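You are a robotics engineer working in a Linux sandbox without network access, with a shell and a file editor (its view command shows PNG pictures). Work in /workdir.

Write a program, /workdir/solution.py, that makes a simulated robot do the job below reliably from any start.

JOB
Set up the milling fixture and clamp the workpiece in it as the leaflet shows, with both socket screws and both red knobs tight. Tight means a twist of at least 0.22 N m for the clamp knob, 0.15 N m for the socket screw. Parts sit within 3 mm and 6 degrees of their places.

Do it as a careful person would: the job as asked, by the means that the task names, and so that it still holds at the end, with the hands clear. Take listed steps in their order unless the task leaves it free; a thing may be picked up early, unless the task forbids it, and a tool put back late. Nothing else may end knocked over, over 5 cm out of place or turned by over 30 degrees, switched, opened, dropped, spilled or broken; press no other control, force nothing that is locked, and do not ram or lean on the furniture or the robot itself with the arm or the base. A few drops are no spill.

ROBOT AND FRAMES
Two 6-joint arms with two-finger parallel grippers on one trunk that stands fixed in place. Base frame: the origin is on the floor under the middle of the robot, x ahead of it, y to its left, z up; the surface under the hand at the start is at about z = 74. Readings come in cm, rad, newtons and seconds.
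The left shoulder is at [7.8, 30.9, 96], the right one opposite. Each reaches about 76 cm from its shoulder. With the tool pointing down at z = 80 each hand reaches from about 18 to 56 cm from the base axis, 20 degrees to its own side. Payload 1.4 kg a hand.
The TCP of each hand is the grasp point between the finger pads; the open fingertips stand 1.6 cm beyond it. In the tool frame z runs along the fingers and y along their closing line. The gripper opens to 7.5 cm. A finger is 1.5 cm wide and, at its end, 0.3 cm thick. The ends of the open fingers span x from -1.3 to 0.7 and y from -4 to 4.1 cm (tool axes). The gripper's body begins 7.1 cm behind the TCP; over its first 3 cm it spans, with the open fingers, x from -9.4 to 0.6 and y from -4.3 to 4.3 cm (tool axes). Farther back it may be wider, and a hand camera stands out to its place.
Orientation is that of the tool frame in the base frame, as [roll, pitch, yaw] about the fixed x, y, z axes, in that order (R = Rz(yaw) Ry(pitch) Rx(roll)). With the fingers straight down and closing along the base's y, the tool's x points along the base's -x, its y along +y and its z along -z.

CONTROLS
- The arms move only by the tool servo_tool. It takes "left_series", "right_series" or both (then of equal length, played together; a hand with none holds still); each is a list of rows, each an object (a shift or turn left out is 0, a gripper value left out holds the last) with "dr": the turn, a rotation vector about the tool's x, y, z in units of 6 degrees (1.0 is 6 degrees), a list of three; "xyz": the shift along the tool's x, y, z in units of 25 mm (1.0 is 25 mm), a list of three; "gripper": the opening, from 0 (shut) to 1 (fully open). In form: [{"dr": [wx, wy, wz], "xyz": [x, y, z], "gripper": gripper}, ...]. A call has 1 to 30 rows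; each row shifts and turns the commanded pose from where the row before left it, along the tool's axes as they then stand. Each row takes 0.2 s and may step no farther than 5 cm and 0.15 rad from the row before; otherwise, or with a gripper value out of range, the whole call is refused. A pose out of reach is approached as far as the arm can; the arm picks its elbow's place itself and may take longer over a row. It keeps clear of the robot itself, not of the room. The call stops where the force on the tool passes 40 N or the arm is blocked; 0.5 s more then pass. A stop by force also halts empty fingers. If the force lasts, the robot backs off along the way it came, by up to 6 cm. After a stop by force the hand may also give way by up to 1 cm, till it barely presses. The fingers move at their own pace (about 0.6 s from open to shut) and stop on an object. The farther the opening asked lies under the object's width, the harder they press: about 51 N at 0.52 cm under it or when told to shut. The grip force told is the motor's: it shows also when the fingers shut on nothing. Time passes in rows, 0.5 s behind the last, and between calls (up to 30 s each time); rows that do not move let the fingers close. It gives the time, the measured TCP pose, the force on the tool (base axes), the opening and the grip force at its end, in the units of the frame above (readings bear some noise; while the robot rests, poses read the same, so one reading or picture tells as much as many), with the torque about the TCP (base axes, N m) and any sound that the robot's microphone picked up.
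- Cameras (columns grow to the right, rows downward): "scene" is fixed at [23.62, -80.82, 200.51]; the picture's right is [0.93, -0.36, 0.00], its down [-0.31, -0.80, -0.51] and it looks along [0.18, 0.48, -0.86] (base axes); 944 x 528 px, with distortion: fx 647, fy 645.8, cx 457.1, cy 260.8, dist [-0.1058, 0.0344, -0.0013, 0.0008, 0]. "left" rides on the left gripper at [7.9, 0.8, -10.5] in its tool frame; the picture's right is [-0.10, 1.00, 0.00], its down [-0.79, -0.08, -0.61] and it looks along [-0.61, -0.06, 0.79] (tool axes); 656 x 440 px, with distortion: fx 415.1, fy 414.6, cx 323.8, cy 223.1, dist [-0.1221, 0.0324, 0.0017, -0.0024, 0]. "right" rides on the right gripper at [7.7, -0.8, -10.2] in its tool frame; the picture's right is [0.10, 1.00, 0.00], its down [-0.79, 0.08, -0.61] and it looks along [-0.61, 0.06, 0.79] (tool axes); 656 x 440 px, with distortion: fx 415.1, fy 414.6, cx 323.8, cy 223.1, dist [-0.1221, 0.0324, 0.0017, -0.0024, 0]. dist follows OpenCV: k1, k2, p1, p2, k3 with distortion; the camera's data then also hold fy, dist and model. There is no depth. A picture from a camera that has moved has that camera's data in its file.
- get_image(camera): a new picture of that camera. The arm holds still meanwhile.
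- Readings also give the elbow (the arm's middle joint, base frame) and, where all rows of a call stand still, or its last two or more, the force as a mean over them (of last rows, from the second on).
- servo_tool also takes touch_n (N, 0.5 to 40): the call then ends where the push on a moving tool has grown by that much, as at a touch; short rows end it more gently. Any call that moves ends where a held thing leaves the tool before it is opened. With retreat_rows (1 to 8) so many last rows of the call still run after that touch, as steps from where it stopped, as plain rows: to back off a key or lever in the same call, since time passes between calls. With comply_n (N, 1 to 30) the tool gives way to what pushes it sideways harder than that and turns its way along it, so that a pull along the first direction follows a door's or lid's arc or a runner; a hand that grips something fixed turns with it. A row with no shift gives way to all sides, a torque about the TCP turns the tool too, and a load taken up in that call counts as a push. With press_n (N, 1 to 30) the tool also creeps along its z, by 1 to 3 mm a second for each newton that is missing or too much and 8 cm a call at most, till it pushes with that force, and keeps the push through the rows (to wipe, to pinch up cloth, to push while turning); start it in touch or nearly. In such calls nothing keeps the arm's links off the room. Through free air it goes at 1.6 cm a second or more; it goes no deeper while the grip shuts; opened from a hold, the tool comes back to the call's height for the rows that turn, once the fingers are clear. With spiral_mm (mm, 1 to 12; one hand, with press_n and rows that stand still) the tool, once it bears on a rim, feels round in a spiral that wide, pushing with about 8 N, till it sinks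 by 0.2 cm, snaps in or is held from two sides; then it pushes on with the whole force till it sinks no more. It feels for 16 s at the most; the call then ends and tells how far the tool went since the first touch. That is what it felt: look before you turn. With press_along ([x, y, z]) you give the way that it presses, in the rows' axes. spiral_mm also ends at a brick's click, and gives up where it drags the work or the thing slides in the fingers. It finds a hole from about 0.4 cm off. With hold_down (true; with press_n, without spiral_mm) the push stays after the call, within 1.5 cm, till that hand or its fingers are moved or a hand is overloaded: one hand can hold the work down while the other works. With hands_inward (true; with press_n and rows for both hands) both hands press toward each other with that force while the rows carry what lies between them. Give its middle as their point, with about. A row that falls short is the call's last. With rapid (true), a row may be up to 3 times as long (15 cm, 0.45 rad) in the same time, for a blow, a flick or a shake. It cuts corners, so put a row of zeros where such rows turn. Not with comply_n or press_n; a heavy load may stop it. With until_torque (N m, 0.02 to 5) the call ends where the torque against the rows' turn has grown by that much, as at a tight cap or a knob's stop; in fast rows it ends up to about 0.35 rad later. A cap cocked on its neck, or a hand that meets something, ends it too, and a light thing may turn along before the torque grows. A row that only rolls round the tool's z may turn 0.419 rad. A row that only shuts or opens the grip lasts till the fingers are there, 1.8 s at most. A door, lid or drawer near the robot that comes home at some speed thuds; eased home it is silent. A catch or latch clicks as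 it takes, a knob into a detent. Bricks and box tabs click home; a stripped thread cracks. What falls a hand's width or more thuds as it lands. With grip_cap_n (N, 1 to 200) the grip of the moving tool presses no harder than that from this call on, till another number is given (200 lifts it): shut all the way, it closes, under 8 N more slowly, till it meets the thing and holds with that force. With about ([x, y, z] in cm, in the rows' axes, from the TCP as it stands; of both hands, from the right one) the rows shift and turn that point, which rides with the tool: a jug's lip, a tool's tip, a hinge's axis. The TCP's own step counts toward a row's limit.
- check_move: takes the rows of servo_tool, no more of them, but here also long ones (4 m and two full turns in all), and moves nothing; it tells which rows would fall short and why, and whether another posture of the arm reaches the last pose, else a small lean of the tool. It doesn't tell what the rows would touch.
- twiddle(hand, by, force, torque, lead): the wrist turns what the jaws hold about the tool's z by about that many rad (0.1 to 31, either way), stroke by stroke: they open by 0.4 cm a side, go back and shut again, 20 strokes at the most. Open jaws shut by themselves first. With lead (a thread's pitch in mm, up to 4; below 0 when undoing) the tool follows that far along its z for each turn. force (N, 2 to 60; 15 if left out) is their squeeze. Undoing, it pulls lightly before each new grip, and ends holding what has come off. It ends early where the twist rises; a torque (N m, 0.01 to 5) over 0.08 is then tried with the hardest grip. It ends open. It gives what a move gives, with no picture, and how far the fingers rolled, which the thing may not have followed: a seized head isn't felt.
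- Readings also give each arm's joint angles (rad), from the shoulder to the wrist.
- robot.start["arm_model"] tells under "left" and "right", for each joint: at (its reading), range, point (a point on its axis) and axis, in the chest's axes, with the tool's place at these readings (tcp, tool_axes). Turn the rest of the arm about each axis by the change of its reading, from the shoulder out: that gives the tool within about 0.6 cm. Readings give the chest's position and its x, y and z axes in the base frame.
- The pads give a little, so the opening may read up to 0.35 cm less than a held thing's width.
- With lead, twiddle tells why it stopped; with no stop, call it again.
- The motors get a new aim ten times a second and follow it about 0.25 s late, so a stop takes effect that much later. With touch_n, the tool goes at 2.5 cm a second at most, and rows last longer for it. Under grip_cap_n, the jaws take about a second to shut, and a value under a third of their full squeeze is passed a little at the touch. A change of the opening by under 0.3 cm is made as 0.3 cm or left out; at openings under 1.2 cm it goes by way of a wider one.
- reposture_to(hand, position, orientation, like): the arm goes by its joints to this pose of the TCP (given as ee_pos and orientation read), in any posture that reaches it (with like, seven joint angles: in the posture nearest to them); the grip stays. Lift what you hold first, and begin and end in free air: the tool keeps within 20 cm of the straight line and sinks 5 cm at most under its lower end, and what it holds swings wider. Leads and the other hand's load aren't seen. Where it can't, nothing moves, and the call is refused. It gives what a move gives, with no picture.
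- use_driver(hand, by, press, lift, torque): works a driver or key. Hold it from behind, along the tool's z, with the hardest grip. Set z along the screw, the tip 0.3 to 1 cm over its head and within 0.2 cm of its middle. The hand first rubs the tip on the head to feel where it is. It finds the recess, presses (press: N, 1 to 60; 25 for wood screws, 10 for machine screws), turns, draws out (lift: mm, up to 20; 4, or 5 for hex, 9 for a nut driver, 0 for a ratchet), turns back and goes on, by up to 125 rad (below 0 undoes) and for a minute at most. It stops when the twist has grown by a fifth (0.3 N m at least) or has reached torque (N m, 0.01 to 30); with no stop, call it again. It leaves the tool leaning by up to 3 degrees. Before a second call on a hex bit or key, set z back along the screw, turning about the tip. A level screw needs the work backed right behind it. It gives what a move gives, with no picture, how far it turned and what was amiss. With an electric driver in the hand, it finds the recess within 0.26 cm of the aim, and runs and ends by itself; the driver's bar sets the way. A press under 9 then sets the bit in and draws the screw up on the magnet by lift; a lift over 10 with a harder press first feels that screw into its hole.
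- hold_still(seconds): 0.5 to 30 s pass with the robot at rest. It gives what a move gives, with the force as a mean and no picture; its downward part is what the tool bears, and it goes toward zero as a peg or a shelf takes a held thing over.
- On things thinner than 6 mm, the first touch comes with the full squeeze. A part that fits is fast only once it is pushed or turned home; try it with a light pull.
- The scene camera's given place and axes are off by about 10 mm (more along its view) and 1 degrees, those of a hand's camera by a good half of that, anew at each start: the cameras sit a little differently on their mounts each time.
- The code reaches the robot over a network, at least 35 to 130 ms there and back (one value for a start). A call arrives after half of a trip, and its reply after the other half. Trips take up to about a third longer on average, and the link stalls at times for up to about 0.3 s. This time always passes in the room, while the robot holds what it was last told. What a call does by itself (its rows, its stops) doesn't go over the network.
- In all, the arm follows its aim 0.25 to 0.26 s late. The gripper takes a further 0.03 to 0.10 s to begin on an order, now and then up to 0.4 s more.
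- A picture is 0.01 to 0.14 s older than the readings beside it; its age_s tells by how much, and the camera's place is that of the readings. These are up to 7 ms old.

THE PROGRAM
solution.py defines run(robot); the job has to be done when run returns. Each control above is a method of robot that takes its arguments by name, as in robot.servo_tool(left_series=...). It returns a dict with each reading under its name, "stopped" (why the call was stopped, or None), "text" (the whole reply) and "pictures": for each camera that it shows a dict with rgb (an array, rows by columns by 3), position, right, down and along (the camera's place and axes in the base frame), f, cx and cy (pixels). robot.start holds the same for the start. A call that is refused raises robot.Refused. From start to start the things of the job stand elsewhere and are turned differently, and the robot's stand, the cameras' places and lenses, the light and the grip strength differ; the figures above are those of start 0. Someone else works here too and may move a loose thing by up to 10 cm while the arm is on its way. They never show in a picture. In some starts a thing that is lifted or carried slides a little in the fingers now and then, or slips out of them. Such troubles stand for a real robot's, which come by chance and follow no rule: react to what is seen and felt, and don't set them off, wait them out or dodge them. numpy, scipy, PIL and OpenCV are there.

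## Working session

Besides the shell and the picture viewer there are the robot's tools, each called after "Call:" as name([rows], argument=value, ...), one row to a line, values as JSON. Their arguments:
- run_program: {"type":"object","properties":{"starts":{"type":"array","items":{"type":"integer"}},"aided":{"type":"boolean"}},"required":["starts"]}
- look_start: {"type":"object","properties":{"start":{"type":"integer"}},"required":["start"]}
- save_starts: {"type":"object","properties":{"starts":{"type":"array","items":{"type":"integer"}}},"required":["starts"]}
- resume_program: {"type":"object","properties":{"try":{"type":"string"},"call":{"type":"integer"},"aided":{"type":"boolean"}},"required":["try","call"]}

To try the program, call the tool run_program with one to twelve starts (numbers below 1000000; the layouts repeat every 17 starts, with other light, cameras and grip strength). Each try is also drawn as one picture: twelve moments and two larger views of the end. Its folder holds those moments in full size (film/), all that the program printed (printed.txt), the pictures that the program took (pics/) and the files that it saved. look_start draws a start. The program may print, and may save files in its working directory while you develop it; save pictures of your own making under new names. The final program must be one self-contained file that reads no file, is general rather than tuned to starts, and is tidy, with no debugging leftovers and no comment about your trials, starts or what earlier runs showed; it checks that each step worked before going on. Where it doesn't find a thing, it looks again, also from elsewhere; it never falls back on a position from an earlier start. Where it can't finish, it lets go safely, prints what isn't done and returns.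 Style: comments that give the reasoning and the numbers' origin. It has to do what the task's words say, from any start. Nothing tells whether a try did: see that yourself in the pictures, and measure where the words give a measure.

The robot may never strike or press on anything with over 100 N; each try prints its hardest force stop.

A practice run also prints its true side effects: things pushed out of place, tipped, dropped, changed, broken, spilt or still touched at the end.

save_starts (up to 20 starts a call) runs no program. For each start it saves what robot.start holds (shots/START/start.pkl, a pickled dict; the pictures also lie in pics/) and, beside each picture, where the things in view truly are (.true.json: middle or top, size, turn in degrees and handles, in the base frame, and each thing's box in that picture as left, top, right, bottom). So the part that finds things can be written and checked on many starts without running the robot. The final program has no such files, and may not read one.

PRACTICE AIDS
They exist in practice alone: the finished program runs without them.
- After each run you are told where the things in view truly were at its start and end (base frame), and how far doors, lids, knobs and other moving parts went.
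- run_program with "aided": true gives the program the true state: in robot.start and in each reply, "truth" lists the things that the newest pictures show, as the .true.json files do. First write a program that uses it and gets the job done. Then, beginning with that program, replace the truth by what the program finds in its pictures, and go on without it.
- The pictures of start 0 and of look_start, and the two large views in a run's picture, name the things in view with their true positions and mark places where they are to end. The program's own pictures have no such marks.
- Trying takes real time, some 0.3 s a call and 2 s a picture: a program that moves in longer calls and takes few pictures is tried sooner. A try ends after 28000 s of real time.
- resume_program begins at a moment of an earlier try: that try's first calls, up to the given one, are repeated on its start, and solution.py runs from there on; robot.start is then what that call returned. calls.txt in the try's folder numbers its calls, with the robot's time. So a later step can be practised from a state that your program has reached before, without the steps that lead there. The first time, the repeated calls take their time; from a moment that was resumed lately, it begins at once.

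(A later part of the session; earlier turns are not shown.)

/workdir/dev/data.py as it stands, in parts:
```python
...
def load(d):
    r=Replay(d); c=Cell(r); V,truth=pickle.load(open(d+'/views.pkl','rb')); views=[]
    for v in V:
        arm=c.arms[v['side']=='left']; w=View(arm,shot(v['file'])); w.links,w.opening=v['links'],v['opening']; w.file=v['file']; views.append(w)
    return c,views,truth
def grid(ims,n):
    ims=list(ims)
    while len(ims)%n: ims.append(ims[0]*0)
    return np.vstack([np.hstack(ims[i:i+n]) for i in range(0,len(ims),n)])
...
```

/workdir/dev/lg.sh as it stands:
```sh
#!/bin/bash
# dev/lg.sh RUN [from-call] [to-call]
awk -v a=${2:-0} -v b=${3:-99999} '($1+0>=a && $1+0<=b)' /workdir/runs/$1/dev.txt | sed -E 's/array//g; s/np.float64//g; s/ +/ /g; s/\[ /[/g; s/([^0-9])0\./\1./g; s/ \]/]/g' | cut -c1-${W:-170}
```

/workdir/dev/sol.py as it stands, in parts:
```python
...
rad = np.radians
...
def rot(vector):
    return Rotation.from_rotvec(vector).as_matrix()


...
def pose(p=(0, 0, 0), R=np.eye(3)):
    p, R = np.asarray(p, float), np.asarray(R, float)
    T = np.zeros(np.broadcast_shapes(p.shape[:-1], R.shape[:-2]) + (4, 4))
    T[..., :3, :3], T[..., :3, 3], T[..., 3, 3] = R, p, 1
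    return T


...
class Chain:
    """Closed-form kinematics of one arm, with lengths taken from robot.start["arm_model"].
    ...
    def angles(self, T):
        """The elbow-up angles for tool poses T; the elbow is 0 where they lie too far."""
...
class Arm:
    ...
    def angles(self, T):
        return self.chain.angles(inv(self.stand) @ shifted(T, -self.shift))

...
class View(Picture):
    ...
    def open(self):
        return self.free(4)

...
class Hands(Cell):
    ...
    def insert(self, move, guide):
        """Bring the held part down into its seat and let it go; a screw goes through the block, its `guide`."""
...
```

View /workdir/v/a.png

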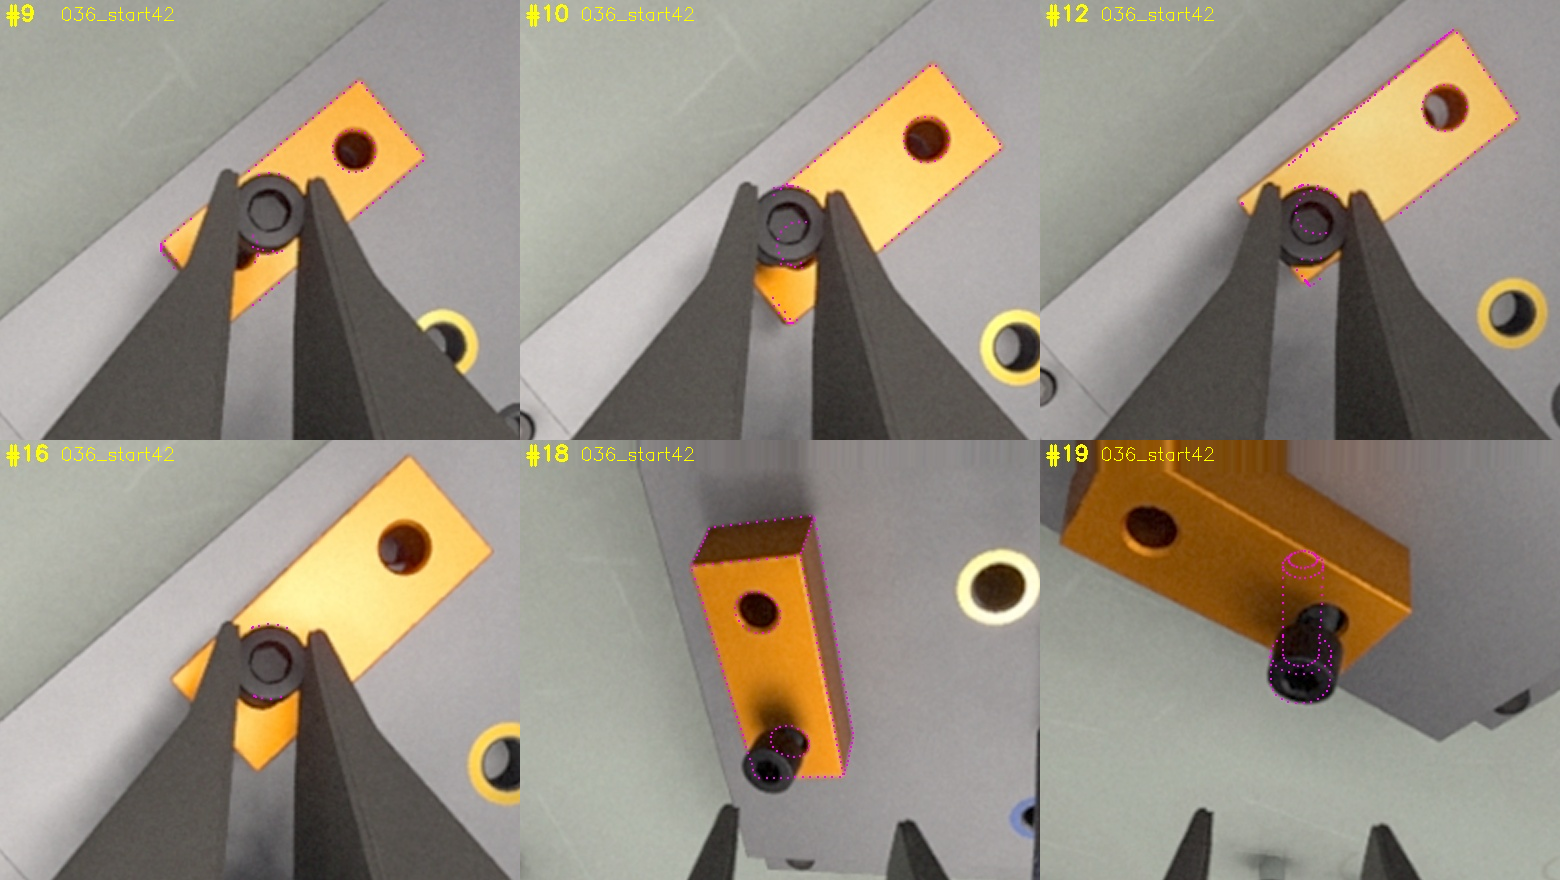

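```bash
cd /workdir && W=125 dev/lg.sh 036_start42 520 1500 | grep -E "TROUBLE|block|check|probe|through|down|grip miss.*opening .00" | cut -c1-110 | head -70
```

```text
 553 1035 TROUBLE the hand doesn't settle over its aim
 567 1061 block .86 [.38 .15] 1.00 ERR[.1 .05 -.1] y103 t0 #46
 603 1115 probe [1.12 .24 .56] [-2.6 -1. 5.]
 617 1133 probe [1. .23 .] [-3.5 -.8 3.]
 622 1140 probe [1.04 .16 -.12] [-3.7 . 2.1]
 623 1142 through [1.19 .17 1.54] [-1.2 -.9 3.3]
 624 1144 TROUBLE the socket screw won't go in
 639 1171 block .92 [.37 .15] 1.00 ERR[.06 .05 -.02] y103 t0 #53
 663 1212 probe [1.06 .06 .42] [-1.5 . 4.3]
 677 1230 probe [1.12 .06 .55] [-.8 -.2 5.1]
 683 1237 probe [.78 .2 -.23] [-.9 -1.8 3.2]
 684 1239 through [.78 .21 1.45] [.5 -3. 5.7]
 685 1241 TROUBLE the socket screw won't go in
 699 1264 block .89 [.39 .13] 1.00 ERR[.09 .03 -.06] y103 t0 #61
 725 1306 probe [1.28 .28 .61] [-1.8 -1.3 4.3]
 736 1321 probe [1.07 .21 -.05] [-1.9 .6 2.4]
 737 1323 through [1.03 .37 1.65] [-3.6 -.8 3.9]
 747 1336 probe [.76 .3 .02] [-4.7 -1.3 4.]
 748 1338 TROUBLE the socket screw won't go in
 762 1362 block .92 [.37 .16] 1.00 ERR[.06 -.04 -.01] y103 t0 #68
 793 1412 probe [1.06 .33 .53] [-1.5 -.7 2.7]
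 811 1434 probe [.93 .15 -.04] [-1.6 -.6 1.8]
 812 1436 through [.84 .4 1.69] [-3.1 -1.2 3.8]
 829 1457 probe [.9 .31 .25] [-1.8 -.4 4.2]
 830 1458 TROUBLE the socket screw won't go in
 845 1486 block .88 [.37 .19] 1.00 ERR[.07 -.01 -.04] y103 t0 #77
 872 1530 probe [.6 .16 -.7] [-2.2 .2 .5]
 873 1531 through [.56 .15 .86] [-3.2 .5 3.9]
 881 1542 down 7 [-.05 .09] [.5 .4 -.] 1.13 [.46 .03 .98] [-2.8 . 9.6]
 887 1550 down 2 [-. -.05] [.8 .4 -.4] 1.25 [.54 -.1 1.11] [-2.8 -2.6 10.7]
 907 1576 down 15 [-.05 -.09] [.5 1.1 -.5] 1.74 [.72 -.13 1.65] [-3.1 -6.9 17.]
 916 1586 check .33 [.38 .04] .00 ERR[.08 -1.56 -1.7] y-106 t0 #84
 919 1592 check .08 [.46 .21] .00 ERR[.16 -1.39 -1.7] y-106 t0 #85
 922 1596 check .11 [-.82 -.05] .00 ERR[-1.12 -1.65 -1.7] y-106 t0 #86
 941 1626 block .80 [.23 .17] 1.00 ERR[-.09 .05 -.26] y99 t0 #87
 941 1626 TROUBLE the setting block doesn't stay in its place
 990 1719 == ck 990 setting block
 995 1728 sight setting block right cost 1.5 r0 lean 29 q [.8 .73 .59] off [-. -.02 .] ERR[-.02 -.03 .] y99 t0
1008 1750 probe [.09 -.03 .06] [-1.6 .9 2.9]
1019 1763 check .90 [-. .02] -.32 ERR[-. .02 .] y90 t0 #97
1045 1806 probe [.11 .05 -.01] [-2.1 -1. 3.4]
1046 1808 through [-.34 -.2 .32] [-.8 .4 1.2]
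1049 1813 down 2 [.08 -.02] [.1 .5 -.] .57 [.15 .05 .14] [-2.6 .5 3.7]
1057 1821 check .12 [-.76 .01] .00 ERR[2.54 .81 -.1] y-70 t10 #102
1060 1825 check .14 [-.27 -.23] .00 ERR[3.03 .57 -.1] y-70 t10 #103
1063 1830 check .07 [-.46 .41] .00 ERR[2.84 1.21 -.1] y-70 t10 #104
1082 1857 block .77 [-2.16 -.33] 1.00 ERR[-.06 .14 -.3] y127 t0 #105
1082 1857 TROUBLE the setting block doesn't stay in its place
1115 1917 == ck 1115 setting block
1120 1926 sight setting block right cost 1.7 r0 lean 30 q [.76 .7 .38] off [-.15 -.03 -.02] ERR[-. -.08 -.02] 
1148 1967 probe [.15 .08 -.] [-.8 -.3 3.4]
1188 2016 check .87 [.17 -.21] -.68 ERR[.07 -.01 .] y-90 t0 #117
1191 2020 check .88 [.18 -.2] -.77 ERR[.08 . .] y-90 t0 #118
1194 2024 check .85 [.12 -.2] -.31 ERR[.02 . .] y-90 t0 #119
1225 2072 probe [-.11 -.36 -.87] [-2.1 -.1 .9]
1226 2073 through [-.22 -.41 .52] [-1.2 .1 1.]
1231 2080 down 4 [-.02 -.01] [.9 .8 -.1] .78 [.09 .01 .16] [-2.1 -.7 5.]
1239 2089 check .53 [.85 -.05] .00 ERR[.25 .05 -.1] y-75 t10 #124
1242 2092 check .57 [.82 -.05] .00 ERR[.22 .05 -.1] y-75 t10 #125
1245 2097 check .58 [.83 -.15] .00 ERR[.23 -.05 -.1] y-75 t10 #126
1248 2103 block .88 [.41 .] 1.00 ERR[. . -.01] y-93 t0 #127
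1256 2116 block .86 [.42 .01] 1.00 ERR[.02 .01 -.04] y-93 t0 #129
1268 2146 grip miss [.17 .01 .21] opening .00
1308 2214 probe [.8 .23 .67] [-1.8 .4 4.3]
1316 2225 probe [.81 .21 .56] [-.5 -1.6 3.2]
1322 2234 probe [.87 .17 .44] [-3.1 -.6 4.]
1323 2235 TROUBLE the socket screw won't go in
1344 2274 block .85 [.21 -.58] 1.00 ERR[.12 .11 -.22] y-95 t0 #138
1367 2314 probe [.01 -.81 -.92] [-1.3 -.8 .9]
1368 2316 through [-.16 -.89 .31] [-1.3 . .9]
```

```bash
cd /workdir && grep -n "== ck" runs/036_start37/dev.txt | tail -3; W=125 dev/lg.sh 036_start37 0 1600 | grep -E "TROUBLE" | cut -c1-100 | head -40
```

```text
154:1081   1959 == ck 1081 heel post
172:1166   2108 == ck 1166 heel post
615:1524   3125 == ck 1524 end
 822 1484 TROUBLE the shoulder pin slipped out of the fingers
 863 1566 TROUBLE the shoulder pin slipped out of the fingers
1112 2014 TROUBLE the hand doesn't settle over its aim
1177 2136 TROUBLE the hand met something on its way
1182 2154 TROUBLE travel stopped
1186 2161 TROUBLE travel stopped
1190 2167 TROUBLE travel stopped
1192 2170 TROUBLE the arm is stopped on its way
1197 2184 TROUBLE travel stopped
1201 2191 TROUBLE travel stopped
1205 2198 TROUBLE travel stopped
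1207 2202 TROUBLE the arm is stopped on its way
1212 2213 TROUBLE travel stopped
1216 2219 TROUBLE travel stopped
1220 2224 TROUBLE travel stopped
1222 2227 TROUBLE the arm is stopped on its way
1227 2239 TROUBLE travel stopped
1231 2244 TROUBLE travel stopped
1235 2250 TROUBLE travel stopped
1237 2253 TROUBLE the arm is stopped on its way
1242 2284 TROUBLE travel stopped
1246 2290 TROUBLE travel stopped
1250 2296 TROUBLE travel stopped
1252 2298 TROUBLE the arm is stopped on its way
1257 2326 TROUBLE travel stopped
1261 2331 TROUBLE travel stopped
1265 2337 TROUBLE travel stopped
1267 2340 TROUBLE the arm is stopped on its way
1272 2364 TROUBLE travel stopped
1276 2370 TROUBLE travel stopped
1280 2376 TROUBLE travel stopped
1282 2379 TROUBLE the arm is stopped on its way
1287 2405 TROUBLE travel stopped
1291 2411 TROUBLE travel stopped
1295 2416 TROUBLE travel stopped
1297 2419 TROUBLE the arm is stopped on its way
1302 2448 TROUBLE travel stopped
1306 2454 TROUBLE travel stopped
1310 2459 TROUBLE travel stopped
1312 2462 TROUBLE the arm is stopped on its way
```

```bash
cd /workdir && W=200 dev/lg.sh 036_start37 1166 1186; python3 dev/tips.py 036_start37 1167 1182 | cut -c1-220; grep -c . runs/036_start37/printed.txt; python3 - <<'EOF'
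import pickle
st,log=pickle.load(open('/workdir/runs/036_start37/log.pkl','rb'))
log=[x for x in log if not isinstance(x[2],str)]
for n in (1177,1182): print(log[n-1][2]['text'][:420])
EOF
```

```text
1166 2108 check .88 [-.03 -.04] .00 ERR[-.03 -.04 -.] y-145 t0 #55
1166 2108 == ck 1166 heel post
1171 2120 sight heel post right cost 8.9 r0 lean 46 q [.68 .62 .04] off [.41 .22 .17] ERR[.54 .21 .17] y176 t0 #56
1177 2136 STOPPED stopped in row 3 (right hand): the arm was blocked (hand on something outside); the commanded pose is now the measured one
1177 2136 TROUBLE the hand met something on its way
1178 2138 STOPPED stopped in row 5 (right hand): the arm was blocked (hand on something outside); the commanded pose is now the measured one
1179 2142 STOPPED stopped (right hand): the arm was blocked (hand on something outside); the commanded pose is now the measured one
1180 2149 STOPPED stopped in row 1 (right hand): the arm was blocked (hand on something outside); the commanded pose is now the measured one
1181 2152 STOPPED stopped in row 1 (right hand): the arm was blocked (hand on something outside); the commanded pose is now the measured one
1182 2154 STOPPED stopped (right hand): the arm was blocked (hand on something outside); the commanded pose is now the measured one
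1182 2154 TROUBLE travel stopped
1183 2155 STOPPED stopped in row 1 (right hand): the arm was blocked (hand on something outside); the commanded pose is now the measured one
1184 2157 STOPPED stopped (right hand): the arm was blocked (hand on something outside); the commanded pose is now the measured one
1185 2160 STOPPED stopped in row 1 (right hand): the arm was blocked (hand on something outside); the commanded pose is now the measured one
1186 2161 STOPPED stopped (right hand): the arm was blocked (hand on something outside); the commanded pose is now the measured one
1186 2161 TROUBLE travel stopped
1167 r 1 [ 0.83 10.81  4.84] low 4.19 [  9 -60  17  -2 -20 -14] F 0.6 3.0 
1168 r 30 [15.13 -1.77  5.84] low 5.14 [ -3 -63  95 -70  18 -23] F 0.4 3.0 
1169 r 5 [15.78 -1.29  9.02] low 8.29 [  9 -16  22 -13   6 -16] F -0.6 3.0 
1172 r 6 [11.35 -2.82  1.52] low 0.80 [ 10 -56  93 -54 -18 -11] F -0.9 3.0 
1173 r 24 [13.96 -1.76  8.09] low 7.39 [  9 -30  80 -36  -8 -12] F 0.7 3.0 
1174 r 9 [11.71 -2.53  0.23] low -0.48 [  8 -98 116 -80  -8  -6] F -1.6 3.0 
1175 r 14 [17.84 -0.24  7.07] low 6.30 [  7 -59 199 -88  -8  -1] F 3.6 2.98 
1176 r 3 [19.42  0.32 10.49] low 9.64 [   7  -74  288 -102   -7   22] F 15.3 2.98 
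1177 r 3 [18.38  0.09  7.49] low 6.70 [0 0 0 0 0 0] F 8.2 2.98 ow 3 (right hand): the arm was blocked (hand on something outside); the commanded pose is now the measured one
1178 r 5 [17.31 -0.37  5.86] low 5.12 [0 0 0 0 0 0] F 13.1 2.98 ow 5 (right hand): the arm was blocked (hand on something outside); the commanded pose is now the measured one
1179 r 0 [12.94 -2.01 -2.39] low -3.11 [0 0 0 0 0 0] F 27.2 2.98 pped (right hand): the arm was blocked (hand on something outside); the commanded pose is now the measured one
1180 r 1 [12.99 -2.03 -2.35] low -3.07 [0 0 0 0 0 0] F 26.8 2.98 ow 1 (right hand): the arm was blocked (hand on something outside); the commanded pose is now the measured one
1181 r 8 [13.   -2.02 -2.34] low -3.06 [0 0 0 0 0 0] F 27.6 2.98 ow 1 (right hand): the arm was blocked (hand on something outside); the commanded pose is now the measured one
1182 r 0 [12.98 -2.01 -2.35] low -3.07 [0 0 0 0 0 0] F 27.4 2.98 pped (right hand): the arm was blocked (hand on something outside); the commanded pose is now the measured one
2
t: 2136.4
left_ee_pos: [19.04, 55.63, 100.53]
left_orientation: [3.114, 0.08, -2.03]
left_ft_force: [0.4, -0.2, 0.7]
left_mean force: [0.55, 0.03, 0.25]
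left_wrist_torque: [-0.03, 0.01, 0.02]
left_opening: 3.78
left_grasp_force: 0.0
left_joint angles: [-1.086, 0.157, 0.0, 1.545, 1.36, 1.6, 0.024]
left_elbow: [8.9, 35.4, 122.1]
right_ee_pos: [69.8, -10.44, 83.47]
right_orientation: [3.007, 0.78, 2.977]
right_ft_force:
t: 2153.7
left_ee_pos: [19.09, 55.61, 100.52]
left_orientation: [3.114, 0.08, -2.031]
left_ft_force: [-0.1, -0.5, -0.6]
left_wrist_torque: [0.01, -0.02, 0.06]
left_opening: 3.78
left_grasp_force: 0.1
left_joint angles: [-1.086, 0.159, 0.0, 1.545, 1.36, 1.6, 0.024]
left_elbow: [8.9, 35.4, 122.1]
right_ee_pos: [64.4, -12.43, 74.16]
right_orientation: [-3.115, 0.534, 3.072]
right_ft_force: [-50.4, -17.2, 27.4]
right_wri
```

```bash
cd /workdir && python3 - <<'EOF'
import sys; sys.path.insert(0,'dev')
from data import *
st,log=pickle.load(open('/workdir/runs/036_start37/log.pkl','rb'))
log=[x for x in log if not isinstance(x[2],str)]
ch=Chain(st['arm_model']['right'],np.round(st['chest position'],1))
cmd=None
for n,(name,k,y) in enumerate(log,1):
    if name=='reposture_to' and k['hand']=='right': cmd=pose(k['position'],Rotation.from_euler('xyz',k['orientation']).as_matrix()); last=n
    if name=='servo_tool' and 'right_series' in k:
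        if cmd is None: cmd=pose(st['right_ee_pos'],Rotation.from_euler('xyz',st['right_orientation']).as_matrix())
        P=[]
        for r in k['right_series']: cmd=cmd@pose(np.array(r.get('xyz',[0,0,0]))*2.5,rot(np.array(r.get('dr',[0,0,0]))*rad(6))); P.append(cmd)
        if 1150<=n<=1177:
            Q=np.array(y['right_joint angles'])[[0,1,3,4,5,6]]*[1,1,1,1,-1,-1]+[0,0,-.2402,.2402,1.5708,0]
            A=ch.angles(np.array(P))
            print(n,len(P),'cmd-meas',(cmd[:3,3]-y['right_ee_pos']).round(1),'aim',A[-1],'real',Q,'min elbow %.2f'%A[:,2].min())
        if y['stopped'] or 'out of reach' in y['text']: cmd=pose(y['right_ee_pos'],Rotation.from_euler('xyz',y['right_orientation']).as_matrix()); print(n,'reset') if n<1178 else 0
print(last)
EOF
```

```text
767 reset
822 reset
863 reset
1150 3 cmd-meas [-0.3  0.1  1.1] aim [ 0.81  1.14  0.71  1.18 -0.59  1.77] real [ 0.8   1.16  0.7   1.16 -0.57  1.77] min elbow 0.71
1153 3 cmd-meas [0.4 0.6 1.6] aim [ 0.81  1.13  0.72  1.11 -0.61  1.77] real [ 0.8   1.16  0.7   1.15 -0.58  1.77] min elbow 0.72
1154 3 cmd-meas [-0.2  0.2  1.2] aim [ 0.81  1.13  0.71  1.18 -0.6   1.77] real [ 0.8   1.16  0.7   1.17 -0.58  1.77] min elbow 0.71
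1155 3 cmd-meas [0.4 0.8 1.4] aim [ 0.81  1.14  0.71  1.12 -0.6   1.77] real [ 0.8   1.16  0.7   1.16 -0.58  1.77] min elbow 0.71
1156 10 cmd-meas [-0.5 -0.2 -1.5] aim [ 0.81  1.22  0.7   1.14 -0.6   1.77] real [ 0.8   1.2   0.69  1.16 -0.58  1.77] min elbow 0.70
1157 12 cmd-meas [-0.5 -0.2 -1. ] aim [ 0.81  1.22  0.7   1.14 -0.6   1.77] real [ 0.8   1.21  0.69  1.15 -0.58  1.77] min elbow 0.70
1158 5 cmd-meas [-0.1  0.2 -1.2] aim [ 0.81  1.24  0.7   1.09 -0.6   1.77] real [ 0.8   1.22  0.69  1.14 -0.58  1.77] min elbow 0.70
1161 3 cmd-meas [0.  0.3 0.2] aim [ 0.81  1.21  0.71  1.11 -0.6   1.77] real [ 0.8   1.22  0.69  1.14 -0.59  1.77] min elbow 0.71
1162 1 cmd-meas [0.1 0.3 0.2] aim [ 0.81  1.21  0.71  1.11 -0.6   1.77] real [ 0.8   1.22  0.69  1.14 -0.59  1.77] min elbow 0.71
1163 1 cmd-meas [0.1 0.3 0.2] aim [ 0.81  1.21  0.71  1.11 -0.6   1.77] real [ 0.8   1.22  0.69  1.14 -0.59  1.77] min elbow 0.71
1164 8 cmd-meas [0.1 0.6 3.2] aim [ 0.81  1.11  0.66  1.23 -0.62  1.76] real [ 0.8   1.17  0.64  1.22 -0.6   1.77] min elbow 0.66
1167 1 cmd-meas [0.1 0.5 2.9] aim [ 0.81  1.11  0.66  1.23 -0.62  1.76] real [ 0.8   1.17  0.64  1.23 -0.6   1.77] min elbow 0.66
1168 30 cmd-meas [0.4 0.3 1.2] aim [ 0.31  1.25  0.29  0.95 -0.19 -0.36] real [ 0.32  1.31  0.2   1.02 -0.21 -0.34] min elbow 0.29
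1169 5 cmd-meas [-0.2  0.7  0.3] aim [ 0.33  1.17  0.38  0.89 -0.2  -0.36] real [ 0.32  1.19  0.36  0.91 -0.21 -0.34] min elbow 0.21
1172 6 cmd-meas [0.1 0.4 0.7] aim [ 0.34  1.37  0.15  1.18 -0.23 -0.35] real [ 0.33  1.42  0.08  1.22 -0.21 -0.34] min elbow 0.15
1173 24 cmd-meas [-0.4  0.4 -0.6] aim [ 0.34  1.29  0.15  1.14 -0.22 -0.36] real [ 0.33  1.35  0.02  1.2  -0.21 -0.35] min elbow 0.15
1174 9 cmd-meas [0.9 0.7 2.5] aim [ 0.34  1.36  0.15  1.13 -0.22 -0.35] real [ 0.33  1.49 -0.01  1.23 -0.21 -0.35] min elbow 0.15
1175 14 cmd-meas [-1.6 -0.2 -2.7] aim [ 0.34  1.27  0.4   0.78 -0.22 -0.35] real [ 0.33  1.52 -0.2   1.07 -0.21 -0.35] min elbow 0.15
1176 3 cmd-meas [-2.6 -0.6 -5.1] aim [ 0.34  1.26  0.4   0.75 -0.22 -0.33] real [ 0.33  1.44 -0.11  0.97 -0.21 -0.35] min elbow 0.40
1177 3 cmd-meas [-1.3 -0.2 -1.3] aim [ 0.34  1.25  0.4   0.75 -0.22 -0.32] real [ 0.33  1.41  0.02  0.94 -0.21 -0.35] min elbow 0.40
1177 reset
1536
```

```bash
cd /workdir && cat > dev/t23.py <<'EOF'
from data import *
import glob
R=[]
for run in sorted(glob.glob('/workdir/runs/03[56]_*')):
    st,log=pickle.load(open(f'{run}/log.pkl','rb'))
    log=[x for x in log if not isinstance(x[2],str)]
    for side in ('right','left'):
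      ch=Chain(st['arm_model'][side],np.round(st['chest position'],1)); cmd=None; since=0; out=[]
      for n,(name,k,y) in enumerate(log,1):
        if name=='reposture_to' and k['hand']==side: cmd=pose(k['position'],Rotation.from_euler('xyz',k['orientation']).as_matrix()); since=n
        if name=='servo_tool' and side+'_series' in k and cmd is not None:
            for r in k[side+'_series']: cmd=cmd@pose(np.array(r.get('xyz',[0,0,0]))*2.5,rot(np.array(r.get('dr',[0,0,0]))*rad(6)))
            if y['stopped'] or 'out of reach' in y['text']: cmd=None; continue
            a=ch.angles(cmd)[2]; q=y[side+'_joint angles'][3]-.2402
            R.append((a,a-q)); 
            if a<.45: out.append((a,a-q))
      out=np.array(out)
      if len(out)>5: print(run[-11:],side,len(out),'lead pct',(np.percentile(out[:,1],[5,50,95])*1e3).round(),'min aim %.2f min real %.2f'%(out[:,0].min(),(out[:,0]-out[:,1]).min()))
R=np.array(R)
for lo,hi in zip((.1,.25,.3,.35,.4,.5,.6,.8,1.2),(.25,.3,.35,.4,.5,.6,.8,1.2,2)):
    m=(R[:,0]>lo)&(R[:,0]<=hi); print(lo,m.sum(),(np.percentile(R[m,1],[5,25,50,75,95])*1e3).round())
EOF
python3 dev/t23.py
```

```text
035_start20 left 6 lead pct [-39. -35. -28.] min aim 0.33 min real 0.37
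035_start23 right 14 lead pct [-54. -12.  -0.] min aim 0.30 min real 0.37
035_start23 left 45 lead pct [-40.  49.  81.] min aim 0.31 min real 0.20
035_start24 right 160 lead pct [-67. -23.  21.] min aim 0.27 min real 0.27
035_start24 left 10 lead pct [-52. -26. -17.] min aim 0.37 min real 0.43
035_start27 left 6 lead pct [ 4. 12. 44.] min aim 0.34 min real 0.33
035_start29 right 56 lead pct [-20.  14.  46.] min aim 0.29 min real 0.21
035_start31 right 91 lead pct [ 20.  62. 128.] min aim 0.24 min real 0.08
035_start33 left 38 lead pct [-9. 15. 41.] min aim 0.34 min real 0.32
036_start37 right 14 lead pct [  5.  21. 544.] min aim 0.15 min real -0.20
036_start42 right 39 lead pct [-36.   8.  48.] min aim 0.17 min real 0.17
0.1 18 [-41. -11.   8.  46. 152.]
0.25 13 [-39.  11.  74. 106. 160.]
0.3 62 [-60. -23.  22.  85. 111.]
0.35 113 [-63. -33.   1.  28.  70.]
0.4 691 [-43. -13.  15.  39.  73.]
0.5 2129 [-45. -19.  -2.  12.  64.]
0.6 1731 [-39. -18.   2.  15.  45.]
0.8 3497 [-33. -14.  -1.  10.  27.]
1.2 3089 [-23.  -4.   7.  15.  30.]
```

```bash
cd /workdir && cat > dev/t24.py <<'EOF'
from data import *
import glob
R=[]
for run in sorted(glob.glob('/workdir/runs/03[56]_*')):
    st,log=pickle.load(open(f'{run}/log.pkl','rb'))
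    log=[x for x in log if not isinstance(x[2],str)]
    for side in ('right','left'):
      ch=Chain(st['arm_model'][side],np.round(st['chest position'],1)); cmd=None; rows=0; out=[]
      for n,(name,k,y) in enumerate(log,1):
        if name=='reposture_to' and k['hand']==side: cmd=pose(k['position'],Rotation.from_euler('xyz',k['orientation']).as_matrix()); rows=0
        if name=='servo_tool' and side+'_series' in k and cmd is not None:
            for r in k[side+'_series']: cmd=cmd@pose(np.array(r.get('xyz',[0,0,0]))*2.5,rot(np.array(r.get('dr',[0,0,0]))*rad(6))); rows+=1
            if y['stopped'] or 'out of reach' in y['text']: cmd=None; continue
            a=ch.angles(cmd); q=np.array(y[side+'_joint angles'])[[0,1,3,4,5,6]]*([1,1,1,1,-1,-1] if side=='right' else [-1,1,1,1,1,1])+[0,0,-.2402,.2402,1.5708 if side=='right' else -1.5708,0]
            out.append((rows,*(a-q)))
      out=np.array(out)
      if len(out)>300:
        print(run[-11:],side,' | '.join(f"{lo}: j1 {np.mean(np.percentile(out[m,1],[15,85]))*1e3:.1f} j6 {np.mean(np.percentile(out[m,6],[15,85]))*1e3:.1f}" for lo,hi in ((0,500),(500,1500),(1500,3000),(3000,9000)) if (m:=(out[:,0]>lo)&(out[:,0]<=hi)).sum()>40))
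EOF
python3 dev/t24.py; grep -c . runs/035_start31/calls.txt; grep -n reposture runs/035_start31/calls.txt | head -5 | cut -c1-150; sed -n 455p runs/035_start31/calls.txt | cut -c1-400
```

```text
035_start20 right 0: j1 0.9 j6 -0.3 | 500: j1 -3.7 j6 4.1 | 1500: j1 -6.4 j6 3.1
035_start20 left 0: j1 1.2 j6 2.0 | 500: j1 2.9 j6 1.0 | 1500: j1 1.8 j6 4.4
035_start23 right 0: j1 0.4 j6 -0.2 | 500: j1 -2.5 j6 2.5 | 1500: j1 -1.2 j6 -4.3 | 3000: j1 -1.8 j6 -6.7
035_start23 left 0: j1 0.4 j6 2.0 | 500: j1 1.9 j6 -1.1 | 1500: j1 1.6 j6 -3.8 | 3000: j1 2.4 j6 -22.7
035_start24 right 0: j1 0.6 j6 1.0 | 500: j1 0.6 j6 0.2 | 1500: j1 4.5 j6 -4.4 | 3000: j1 3.5 j6 -18.1
035_start27 right 0: j1 0.4 j6 -0.5 | 500: j1 -2.0 j6 3.4 | 1500: j1 -0.8 j6 -0.4 | 3000: j1 -1.3 j6 -5.7
035_start27 left 0: j1 -1.5 j6 -0.5 | 500: j1 -1.5 j6 -6.1 | 1500: j1 -1.1 j6 2.3 | 3000: j1 -2.0 j6 3.3
035_start29 right 0: j1 -1.5 j6 -0.2 | 500: j1 -0.0 j6 2.0 | 1500: j1 3.7 j6 -3.9 | 3000: j1 14.2 j6 -15.4
035_start29 left 0: j1 2.1 j6 -1.0 | 500: j1 1.9 j6 -0.8 | 1500: j1 -2.0 j6 3.4
035_start31 right 0: j1 -1.8 j6 3.4 | 500: j1 -2.3 j6 3.5 | 1500: j1 -3.0 j6 2.6
035_start33 right 0: j1 -0.4 j6 -2.2 | 500: j1 15.0 j6 -7.2 | 1500: j1 6.1 j6 -8.9
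035_start33 left 0: j1 0.2 j6 -0.9 | 500: j1 0.1 j6 0.8 | 1500: j1 0.2 j6 -1.3 | 3000: j1 2.9 j6 -13.5
036_start37 right 0: j1 -1.1 j6 1.5 | 500: j1 -2.3 j6 5.6 | 1500: j1 -4.3 j6 7.2
036_start37 left 0: j1 -1.4 j6 0.7 | 500: j1 -0.0 j6 0.4 | 1500: j1 -8.0 j6 1.3
036_start42 right 0: j1 -0.4 j6 -0.6 | 500: j1 0.3 j6 -0.8 | 1500: j1 -3.4 j6 -4.4 | 3000: j1 -10.4 j6 -0.3
845
3:3 4.9 s reposture_to
6:6 9.7 s reposture_to
455 730.5 s servo_tool
```

```bash
cd /workdir && cat > dev/t25.py <<'EOF'
from data import *
import glob
def rnd(T,a=2,b=3): return pose(T[:3,3].round(a),Rotation.from_euler('xyz',Rotation.from_matrix(T[:3,:3]).as_euler('xyz').round(b)).as_matrix())
def row(r,d=None):
    x,w=np.array(r.get('xyz',[0,0,0]),float),np.array(r.get('dr',[0,0,0]),float)
    if d: x,w=x.round(d),w.round(d)
    return pose(x*2.5,rot(w*rad(6)))
H={'none':lambda T,r,l:T@row(r),'r2':lambda T,r,l:T@row(r,2),'r3':lambda T,r,l:T@row(r,3),'pose/row':lambda T,r,l:rnd(T@row(r)),'pose/call':lambda T,r,l:rnd(T@row(r)) if l else T@row(r),
 'turnfirst':lambda T,r,l:T@pose(R=row(r)[:3,:3])@pose(row(r)[:3,3])}
for run,side in (('035_start29','right'),('035_start23','left'),('035_start33','right')):
    st,log=pickle.load(open(f'/workdir/runs/{run}/log.pkl','rb'))
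    log=[x for x in log if not isinstance(x[2],str)]
    ch=Chain(st['arm_model'][side],np.round(st['chest position'],1))
    for hn,h in H.items():
      cmd=None; out=[]
      for n,(name,k,y) in enumerate(log,1):
        if name=='reposture_to' and k['hand']==side: cmd=pose(k['position'],Rotation.from_euler('xyz',k['orientation']).as_matrix())
        if name=='servo_tool' and side+'_series' in k and cmd is not None:
            S=k[side+'_series']
            for i,r in enumerate(S): cmd=h(cmd,r,i==len(S)-1)
            if y['stopped'] or 'out of reach' in y['text']: cmd=None; continue
            a=ch.angles(cmd); q=np.array(y[side+'_joint angles'])[[0,1,3,4,5,6]]*([1,1,1,1,-1,-1] if side=='right' else [-1,1,1,1,1,1])+[0,0,-.2402,.2402,1.5708 if side=='right' else -1.5708,0]
            out.append(a-q)
      print(run,hn,(np.percentile(abs(np.array(out)),85,axis=0)*1e3).round(1))
EOF
python3 dev/t25.py
```

```text
035_start29 none [17.3 39.3 29.9 41.1 22.7 25. ]
035_start29 r2 [ 52.9 136.6 247.4 218.6  72.1  35.8]
035_start29 r3 [15.4 39.6 35.5 40.3 22.6 26.8]
035_start29 pose/row [ 32.6  61.3 115.3 125.2  31.   27.4]
035_start29 pose/call [20.4 41.7 48.4 52.2 24.5 35.5]
035_start29 turnfirst [2062.6  785.  1426.8 1959.7  876.7 2130.2]
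035_start23 none [ 8.2 49.2 48.5 52.1 28.4 20.2]
035_start23 r2 [ 16.9  98.5 188.6 131.5  33.1  27.5]
035_start23 r3 [ 8.6 48.6 44.3 49.4 28.2 21.7]
035_start23 pose/row [10.5 46.9 46.8 55.6 29.7 48.2]
035_start23 pose/call [ 8.  50.5 46.7 54.8 28.6 20.9]
035_start23 turnfirst [2049.6  944.2 1170.9 1386.6  788.1 2197.2]
035_start33 none [18.6 43.  25.6 36.  18.1 23.9]
035_start33 r2 [29.9 42.8 52.  58.2 25.1 26.4]
035_start33 r3 [19.2 44.5 25.9 34.3 17.9 23.7]
035_start33 pose/row [20.2 51.9 52.1 40.  24.2 39.3]
035_start33 pose/call [20.2 40.6 26.7 35.6 17.8 24. ]
035_start33 turnfirst [1869.5  703.3 1343.6  981.5  477.4 3970.1]
```

```bash
cd /workdir && cat > dev/t26.py <<'EOF'
from data import *
import matplotlib; matplotlib.use('Agg'); import matplotlib.pyplot as plt
f,ax=plt.subplots(3,1,figsize=(13,7))
for A,(run,side) in zip(ax,(('035_start29','right'),('035_start23','left'),('035_start33','right'))):
    st,log=pickle.load(open(f'/workdir/runs/{run}/log.pkl','rb'))
    log=[x for x in log if not isinstance(x[2],str)]
    ch=Chain(st['arm_model'][side],np.round(st['chest position'],1)); cmd=None; out=[]
    for n,(name,k,y) in enumerate(log,1):
        if name=='reposture_to' and k['hand']==side: cmd=pose(k['position'],Rotation.from_euler('xyz',k['orientation']).as_matrix()); A.axvline(n,c='k')
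        if name=='servo_tool' and side+'_series' in k and cmd is not None:
            for r in k[side+'_series']: cmd=cmd@pose(np.array(r.get('xyz',[0,0,0]))*2.5,rot(np.array(r.get('dr',[0,0,0]))*rad(6)))
            if y['stopped'] or 'out of reach' in y['text']: cmd=None; continue
            a=ch.angles(cmd); q=np.array(y[side+'_joint angles'])[[0,1,3,4,5,6]]*([1,1,1,1,-1,-1] if side=='right' else [-1,1,1,1,1,1])+[0,0,-.2402,.2402,1.5708 if side=='right' else -1.5708,0]
            out.append((n,*(a-q)))
    out=np.array(out); A.plot(out[:,0],out[:,1]*1e3,'r.',ms=3); A.plot(out[:,0],out[:,6]*1e3,'b.',ms=2); A.set_ylim(-45,45); A.grid()
plt.tight_layout(); plt.savefig('/workdir/v/a.png',dpi=80)
EOF
python3 dev/t26.py
```

```text
Traceback (most recent call last):
  File "/workdir/dev/t26.py", line 2, in <module>
    import matplotlib; matplotlib.use('Agg'); import matplotlib.pyplot as plt
    ^^^^^^^^^^^^^^^^^
ModuleNotFoundError: No module named 'matplotlib'
```

View /workdir/v/a.png

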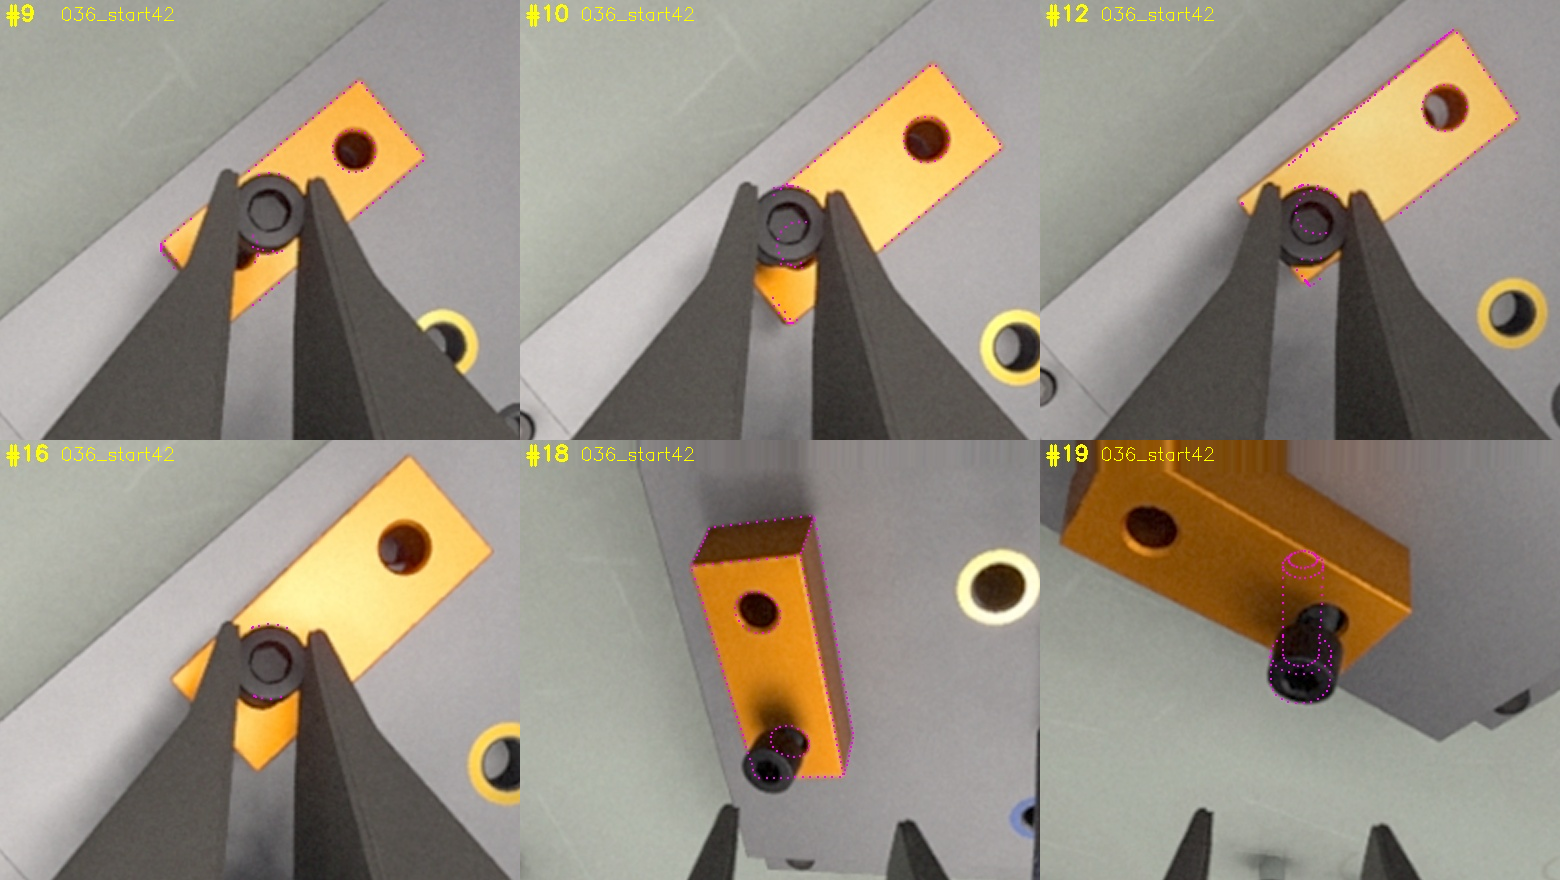

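```bash
cd /workdir && python3 - <<'EOF'
s=open('dev/t26.py').read()
s=s.replace("import matplotlib; matplotlib.use('Agg'); import matplotlib.pyplot as plt\nf,ax=plt.subplots(3,1,figsize=(13,7))\n","").replace("for A,(run,side) in zip(ax,(('035_start29','right'),('035_start23','left'),('035_start33','right'))):","for (run,side) in ((('035_start29','right'),('035_start23','left'),('035_start33','right'))):").replace("A.axvline(n,c='k')","print('rp',n,end=' ')")
s=s[:s.index("    out=np.array(out)")]+"""    out=np.array(out); print(); 
    for j in (1,6): print(' '.join(f"{int(o[0,0])}:{np.percentile(o[:,j],[10,90]).mean()*1e3:.0f}" for o in np.array_split(out,len(out)//35)))
"""
open('dev/t26.py','w').write(s)
EOF
python3 dev/t26.py
```

```text
rp 6 rp 1858 rp 1886 
7:-3 153:-1 201:-3 245:1 291:-0 349:-2 413:-0 477:-0 521:-4 563:4 903:10 939:12 975:8 1010:10 1045:14 1080:12 1115:17 1152:20 1197:14 1260:16 1301:16 1340:15 1412:16 1483:15 1557:12 1602:11 1643:12 1684:16 1840:9 1905:-5 1950:-1 1995:1 2046:-1 2101:-1 2232:3 2277:4
7:-1 153:2 201:5 245:-1 291:-1 349:-1 413:-2 477:-4 521:-3 563:-10 903:-10 939:-10 975:-8 1010:1 1045:-11 1080:-21 1115:-19 1152:-19 1197:-13 1260:-27 1301:-19 1340:-19 1412:-15 1483:-11 1557:-25 1602:-20 1643:-23 1684:-14 1840:-8 1905:1 1950:9 1995:0 2046:2 2101:4 2232:-1 2277:0
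rp 6 rp 712 
68:-0 333:2 500:8 537:3 573:2 609:1 645:1 681:2 1025:1 1075:-0 1119:2 1169:3 1217:3 1346:2 1386:0 1430:0 1470:1 1678:2 1722:1 1758:2 1794:8 1830:2 1866:2 1902:2 1938:3
68:1 333:11 500:-3 537:2 573:-1 609:1 645:-10 681:-1 1025:-1 1075:3 1119:-3 1169:-2 1217:-4 1346:-11 1386:-11 1430:-8 1470:-4 1678:9 1722:-17 1758:-11 1794:-12 1830:-16 1866:-20 1902:-21 1938:-26
rp 6 
7:-0 304:7 691:14 989:14 1142:9 1356:12 1409:7 1446:9 1481:7 1516:3
7:-1 304:-12 691:-4 989:-12 1142:-8 1356:-4 1409:-9 1446:1 1481:-7 1516:-12
```

```bash
cd /workdir && (W=135 dev/lg.sh 036_start42 1020 1060; W=135 dev/lg.sh 036_start42 1195 1240) | grep -v poise | cut -c1-135; for r in 035_start2{0,3,4,5,7,9} 035_start3{1,3} 036_start37; do awk '/(take|sight) socket/{s=1} /(take|sight) (set|shou|rest|tool|heel|work|strap|wash|clamp)/{s=0} s&&/ hand /&&/ at \[/' runs/$r/dev.txt | sed -E 's/.*hand ([0-9.]+) \[[^]]* (-?[0-9.]+) *\] reg.*ERR.* t([0-9]+) .*/\2\/t\3/' | tr '\n' ' ' | cut -c1-420; echo; done
```

```text
1024 1774 sight socket screw right cost 2.5 r0 lean 29 q [.79 .79 .52] off [.03 .03 .3] ERR[-. -.12 .3] y-105 t0 #98
1030 1783 grip miss [.17 -.09 .02] opening 1.17
1035 1793 hand .76 [.01 -.12 .72] reg 154 .90 [.02 -.04 .02] at [-.48 .17 1.79] ERR[-.04 -.01 .09] y-104 t1 #99
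1040 1798 hand .67 [-.02 . -1.88] reg 139 .86 [.01 -.05 -.07] at [.52 .23 1.17] ERR[-.16 -.11 .06] y-105 t2 #100
1045 1806 probe [.11 .05 -.01] [-2.1 -1. 3.4]
1046 1808 through [-.34 -.2 .32] [-.8 .4 1.2]
1049 1813 down 2 [.08 -.02] [.1 .5 -.] .57 [.15 .05 .14] [-2.6 .5 3.7]
1051 1814 hand .00 [. . .] reg 98 .66 [.08 -.07 .] at [.26 .03 -1.56] ERR[-.04 -.07 .04] y-105 t2 #101
1057 1821 check .12 [-.76 .01] .00 ERR[2.54 .81 -.1] y-70 t10 #102
1060 1825 check .14 [-.27 -.23] .00 ERR[3.03 .57 -.1] y-70 t10 #103
1199 2034 sight socket screw right cost 2.5 r0 lean 29 q [.79 .79 .53] off [. .1 .3] ERR[.01 -.05 .3] y-80 t0 #120
1204 2042 grip miss [.21 .19 .18] opening 1.19
1209 2052 hand .65 [-.01 -.09 .83] reg 148 .86 [.02 -.03 .01] at [-.29 .05 1.79] ERR[-.04 -.03 .09] y-77 t2 #121
1224 2069 hand .72 [.05 -.12 .] reg 137 .84 [.03 -.05 -.05] at [.6 -.01 1.2] ERR[-.13 -.03 .1] y-76 t3 #122
1225 2072 probe [-.11 -.36 -.87] [-2.1 -.1 .9]
1226 2073 through [-.22 -.41 .52] [-1.2 .1 1.]
1231 2080 down 4 [-.02 -.01] [.9 .8 -.1] .78 [.09 .01 .16] [-2.1 -.7 5.]
1233 2082 hand .00 [. . .] reg 108 .71 [.1 -.04 -.] at [.18 .04 -1.54] ERR[-.01 -.09 .06] y-76 t1 #123
1239 2089 check .53 [.85 -.05] .00 ERR[.25 .05 -.1] y-75 t10 #124
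0./t2 0.59/t2 1.01/t1 0.4/t1 1.28/t3 -0.35/t2 0.47/t2 -0.09/t2 0.37/t1 0.9/t2 0.42/t2 

-2.65/t1 0.29/t1 -5.52/t1 -0.12/t6 -0.06/t6 -1.63/t0 0.14/t2 -0.18/t0 0.31/t0 

-0.95/t1 0.3/t3 -2.5/t2 4.5/t2 0.15/t6 7.73/t6 0.86/t13 0.92/t14 -3.49/t1 -1.73/t1 0.46/t5 2.01/t3 -1.79/t2 -0.4/t1 -0.12/t2 

-0.17/t1 -0.17/t2 -9.91/t8 -0.1/t1 2.16/t0 -1.45/t1 

0.66/t2 -0.82/t1 12.47/t1 1.44/t14 -2.25/t13 -0.13/t9 -0.1/t2 

-0.04/t2 -0.07/t1 -0.08/t1 0.21/t1 1.91/t2 -0.15/t2 -0.88/t2 -1.28/t2 

-4.72/t5 -0.49/t0 -0.74/t1 -0.12/t1 17.22/t1 0.84/t18 -1.97/t20 -4.37/t20 0.37/t5 0.72/t1 0.35/t2 0.4/t1 2.21/t1 

-11.47/t81 -0.52/t81 1.8/t81 9.37/t81 -0.2/t81 -4.38/t2 

3.25/t81 -1.36/t81 0./t81 0./t3 -2.52/t3 -0.57/t2 0./t0 
```

```bash
cd /workdir && python3 dev/tips.py 036_start42 1044 1056 socket | cut -c1-150;  python3 dev/tips.py 036_start42 1226 1238 socket | cut -c1-150
```

```text
1044 r 3 [7.34 6.76 5.31] low 4.70 [-16  -3  -1  17   5   6] F -0.1 1.17 [ -6.8 -38.   -0.5]143/0 [7.3 6.7 4.3]-105/1 
1045 r 10 [6.95 6.59 4.  ] low 3.39 [-16  33  -2  -2   8   7] F 3.4 1.17 [ -6.8 -38.   -0.5]143/0 [6.9 6.5 3. ]-105/1 
1046 r 8 [6.56 6.37 2.61] low 2.02 [-15  20  -2   0   5   5] F 1.2 1.17 [ -6.8 -38.   -0.5]143/0 [6.4 6.3 1.7]-105/3 
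1047 r 3 [7.05 6.75 2.87] low 2.26 [-15  -1  -1 -33  15   8] F 0.0 1.17 [ -6.8 -38.   -0.5]143/0 [7.  6.7 1.9]-105/2 
1048 r 3 [7.13 6.62 2.87] low 2.27 [-15  -2  -1 -17 -16   6] F -0.2 1.17 [ -6.8 -38.   -0.5]143/0 [7.  6.5 1.9]-105/1 
1049 r 8 [7.01 6.6  2.44] low 1.84 [-15  40  -1 -17  -8   6] F 3.7 1.17 [ -6.8 -38.   -0.5]143/0 [6.9 6.5 1.5]-105/2 
1052 r 3 [7.06 6.58 2.5 ] low 1.90 [-14   1  -1 -19  -6   7] F 0.5 1.17 [ -6.8 -38.   -0.5]143/0 [7.  6.5 1.5]-105/2 
1053 r 1 [7.06 6.57 2.5 ] low 1.90 [-14   1  -1 -19  -7   7] F 0.6 1.56 [ -6.8 -38.   -0.5]143/0 [3.3 5.6 1.5]-70/10 
1054 r 1 [7.06 6.56 2.5 ] low 1.89 [-14   1  -1 -19  -8   6] F 0.7 3.48 [ -6.8 -38.   -0.5]143/0 [3.3 5.6 1.5]-70/10 
1055 r 8 [7.16 6.53 6.15] low 5.54 [-17 -46 -19  24 -16  11] F -1.0 3.48 [ -6.8 -38.   -0.5]143/0 [3.3 5.6 1.5]-70/10 
1226 r 5 [6.66 6.25 2.6 ] low 1.99 [-14  27   9  -4   8   7] F 1.0 1.19 [ -6.8 -38.   -0.5]143/0 [6.5 6.1 1.8]-76/1 
1227 r 3 [6.93 6.67 2.78] low 2.16 [-15  -1  13 -49  21 -12] F 0.4 1.19 [ -6.8 -38.   -0.5]143/0 [6.8 6.5 2. ]-76/1 
1228 r 3 [6.99 6.67 2.83] low 2.21 [-15   1   9 -51  11  -4] F -0.1 1.19 [ -6.8 -38.   -0.5]143/0 [6.9 6.5 2. ]-76/1 
1229 r 3 [7.34 6.83 2.94] low 2.31 [-15  -3  14 -43  11  -3] F 0.2 1.19 [ -6.8 -38.   -0.5]143/0 [7.2 6.6 2.1]-76/2 
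1230 r 3 [7.12 6.72 2.87] low 2.24 [-15   1   9  13  10  -5] F -0.1 1.19 [ -6.8 -38.   -0.5]143/0 [7.  6.5 2.1]-76/1 
1231 r 9 [6.96 6.63 2.24] low 1.62 [-14  41  14  -9  10  -3] F 5.0 1.19 [ -6.8 -38.   -0.5]143/0 [6.8 6.5 1.5]-76/1 
1234 r 3 [6.97 6.62 2.3 ] low 1.67 [-14   1  12 -12  10  -3] F 0.0 1.19 [ -6.8 -38.   -0.5]143/0 [6.9 6.5 1.5]-76/1 
1235 r 1 [6.98 6.65 2.31] low 1.68 [-14   2  11  -9   8  -4] F 0.0 1.58 [ -6.8 -38.   -0.5]143/0 [6.8 6.5 1.5]-76/2 
1236 r 1 [6.95 6.74 2.31] low 1.64 [-13   1  13 -10   2  -5] F 0.5 3.48 [ -6.8 -38.   -0.5]143/0 [7.2 6.3 1.5]-75/10 
1237 r 8 [7.31 7.   6.13] low 5.46 [-18 -56   2   7  17 -10] F -2.2 3.48 [ -6.8 -38.   -0.5]143/0 [7.2 6.3 1.5]-75/10 
```

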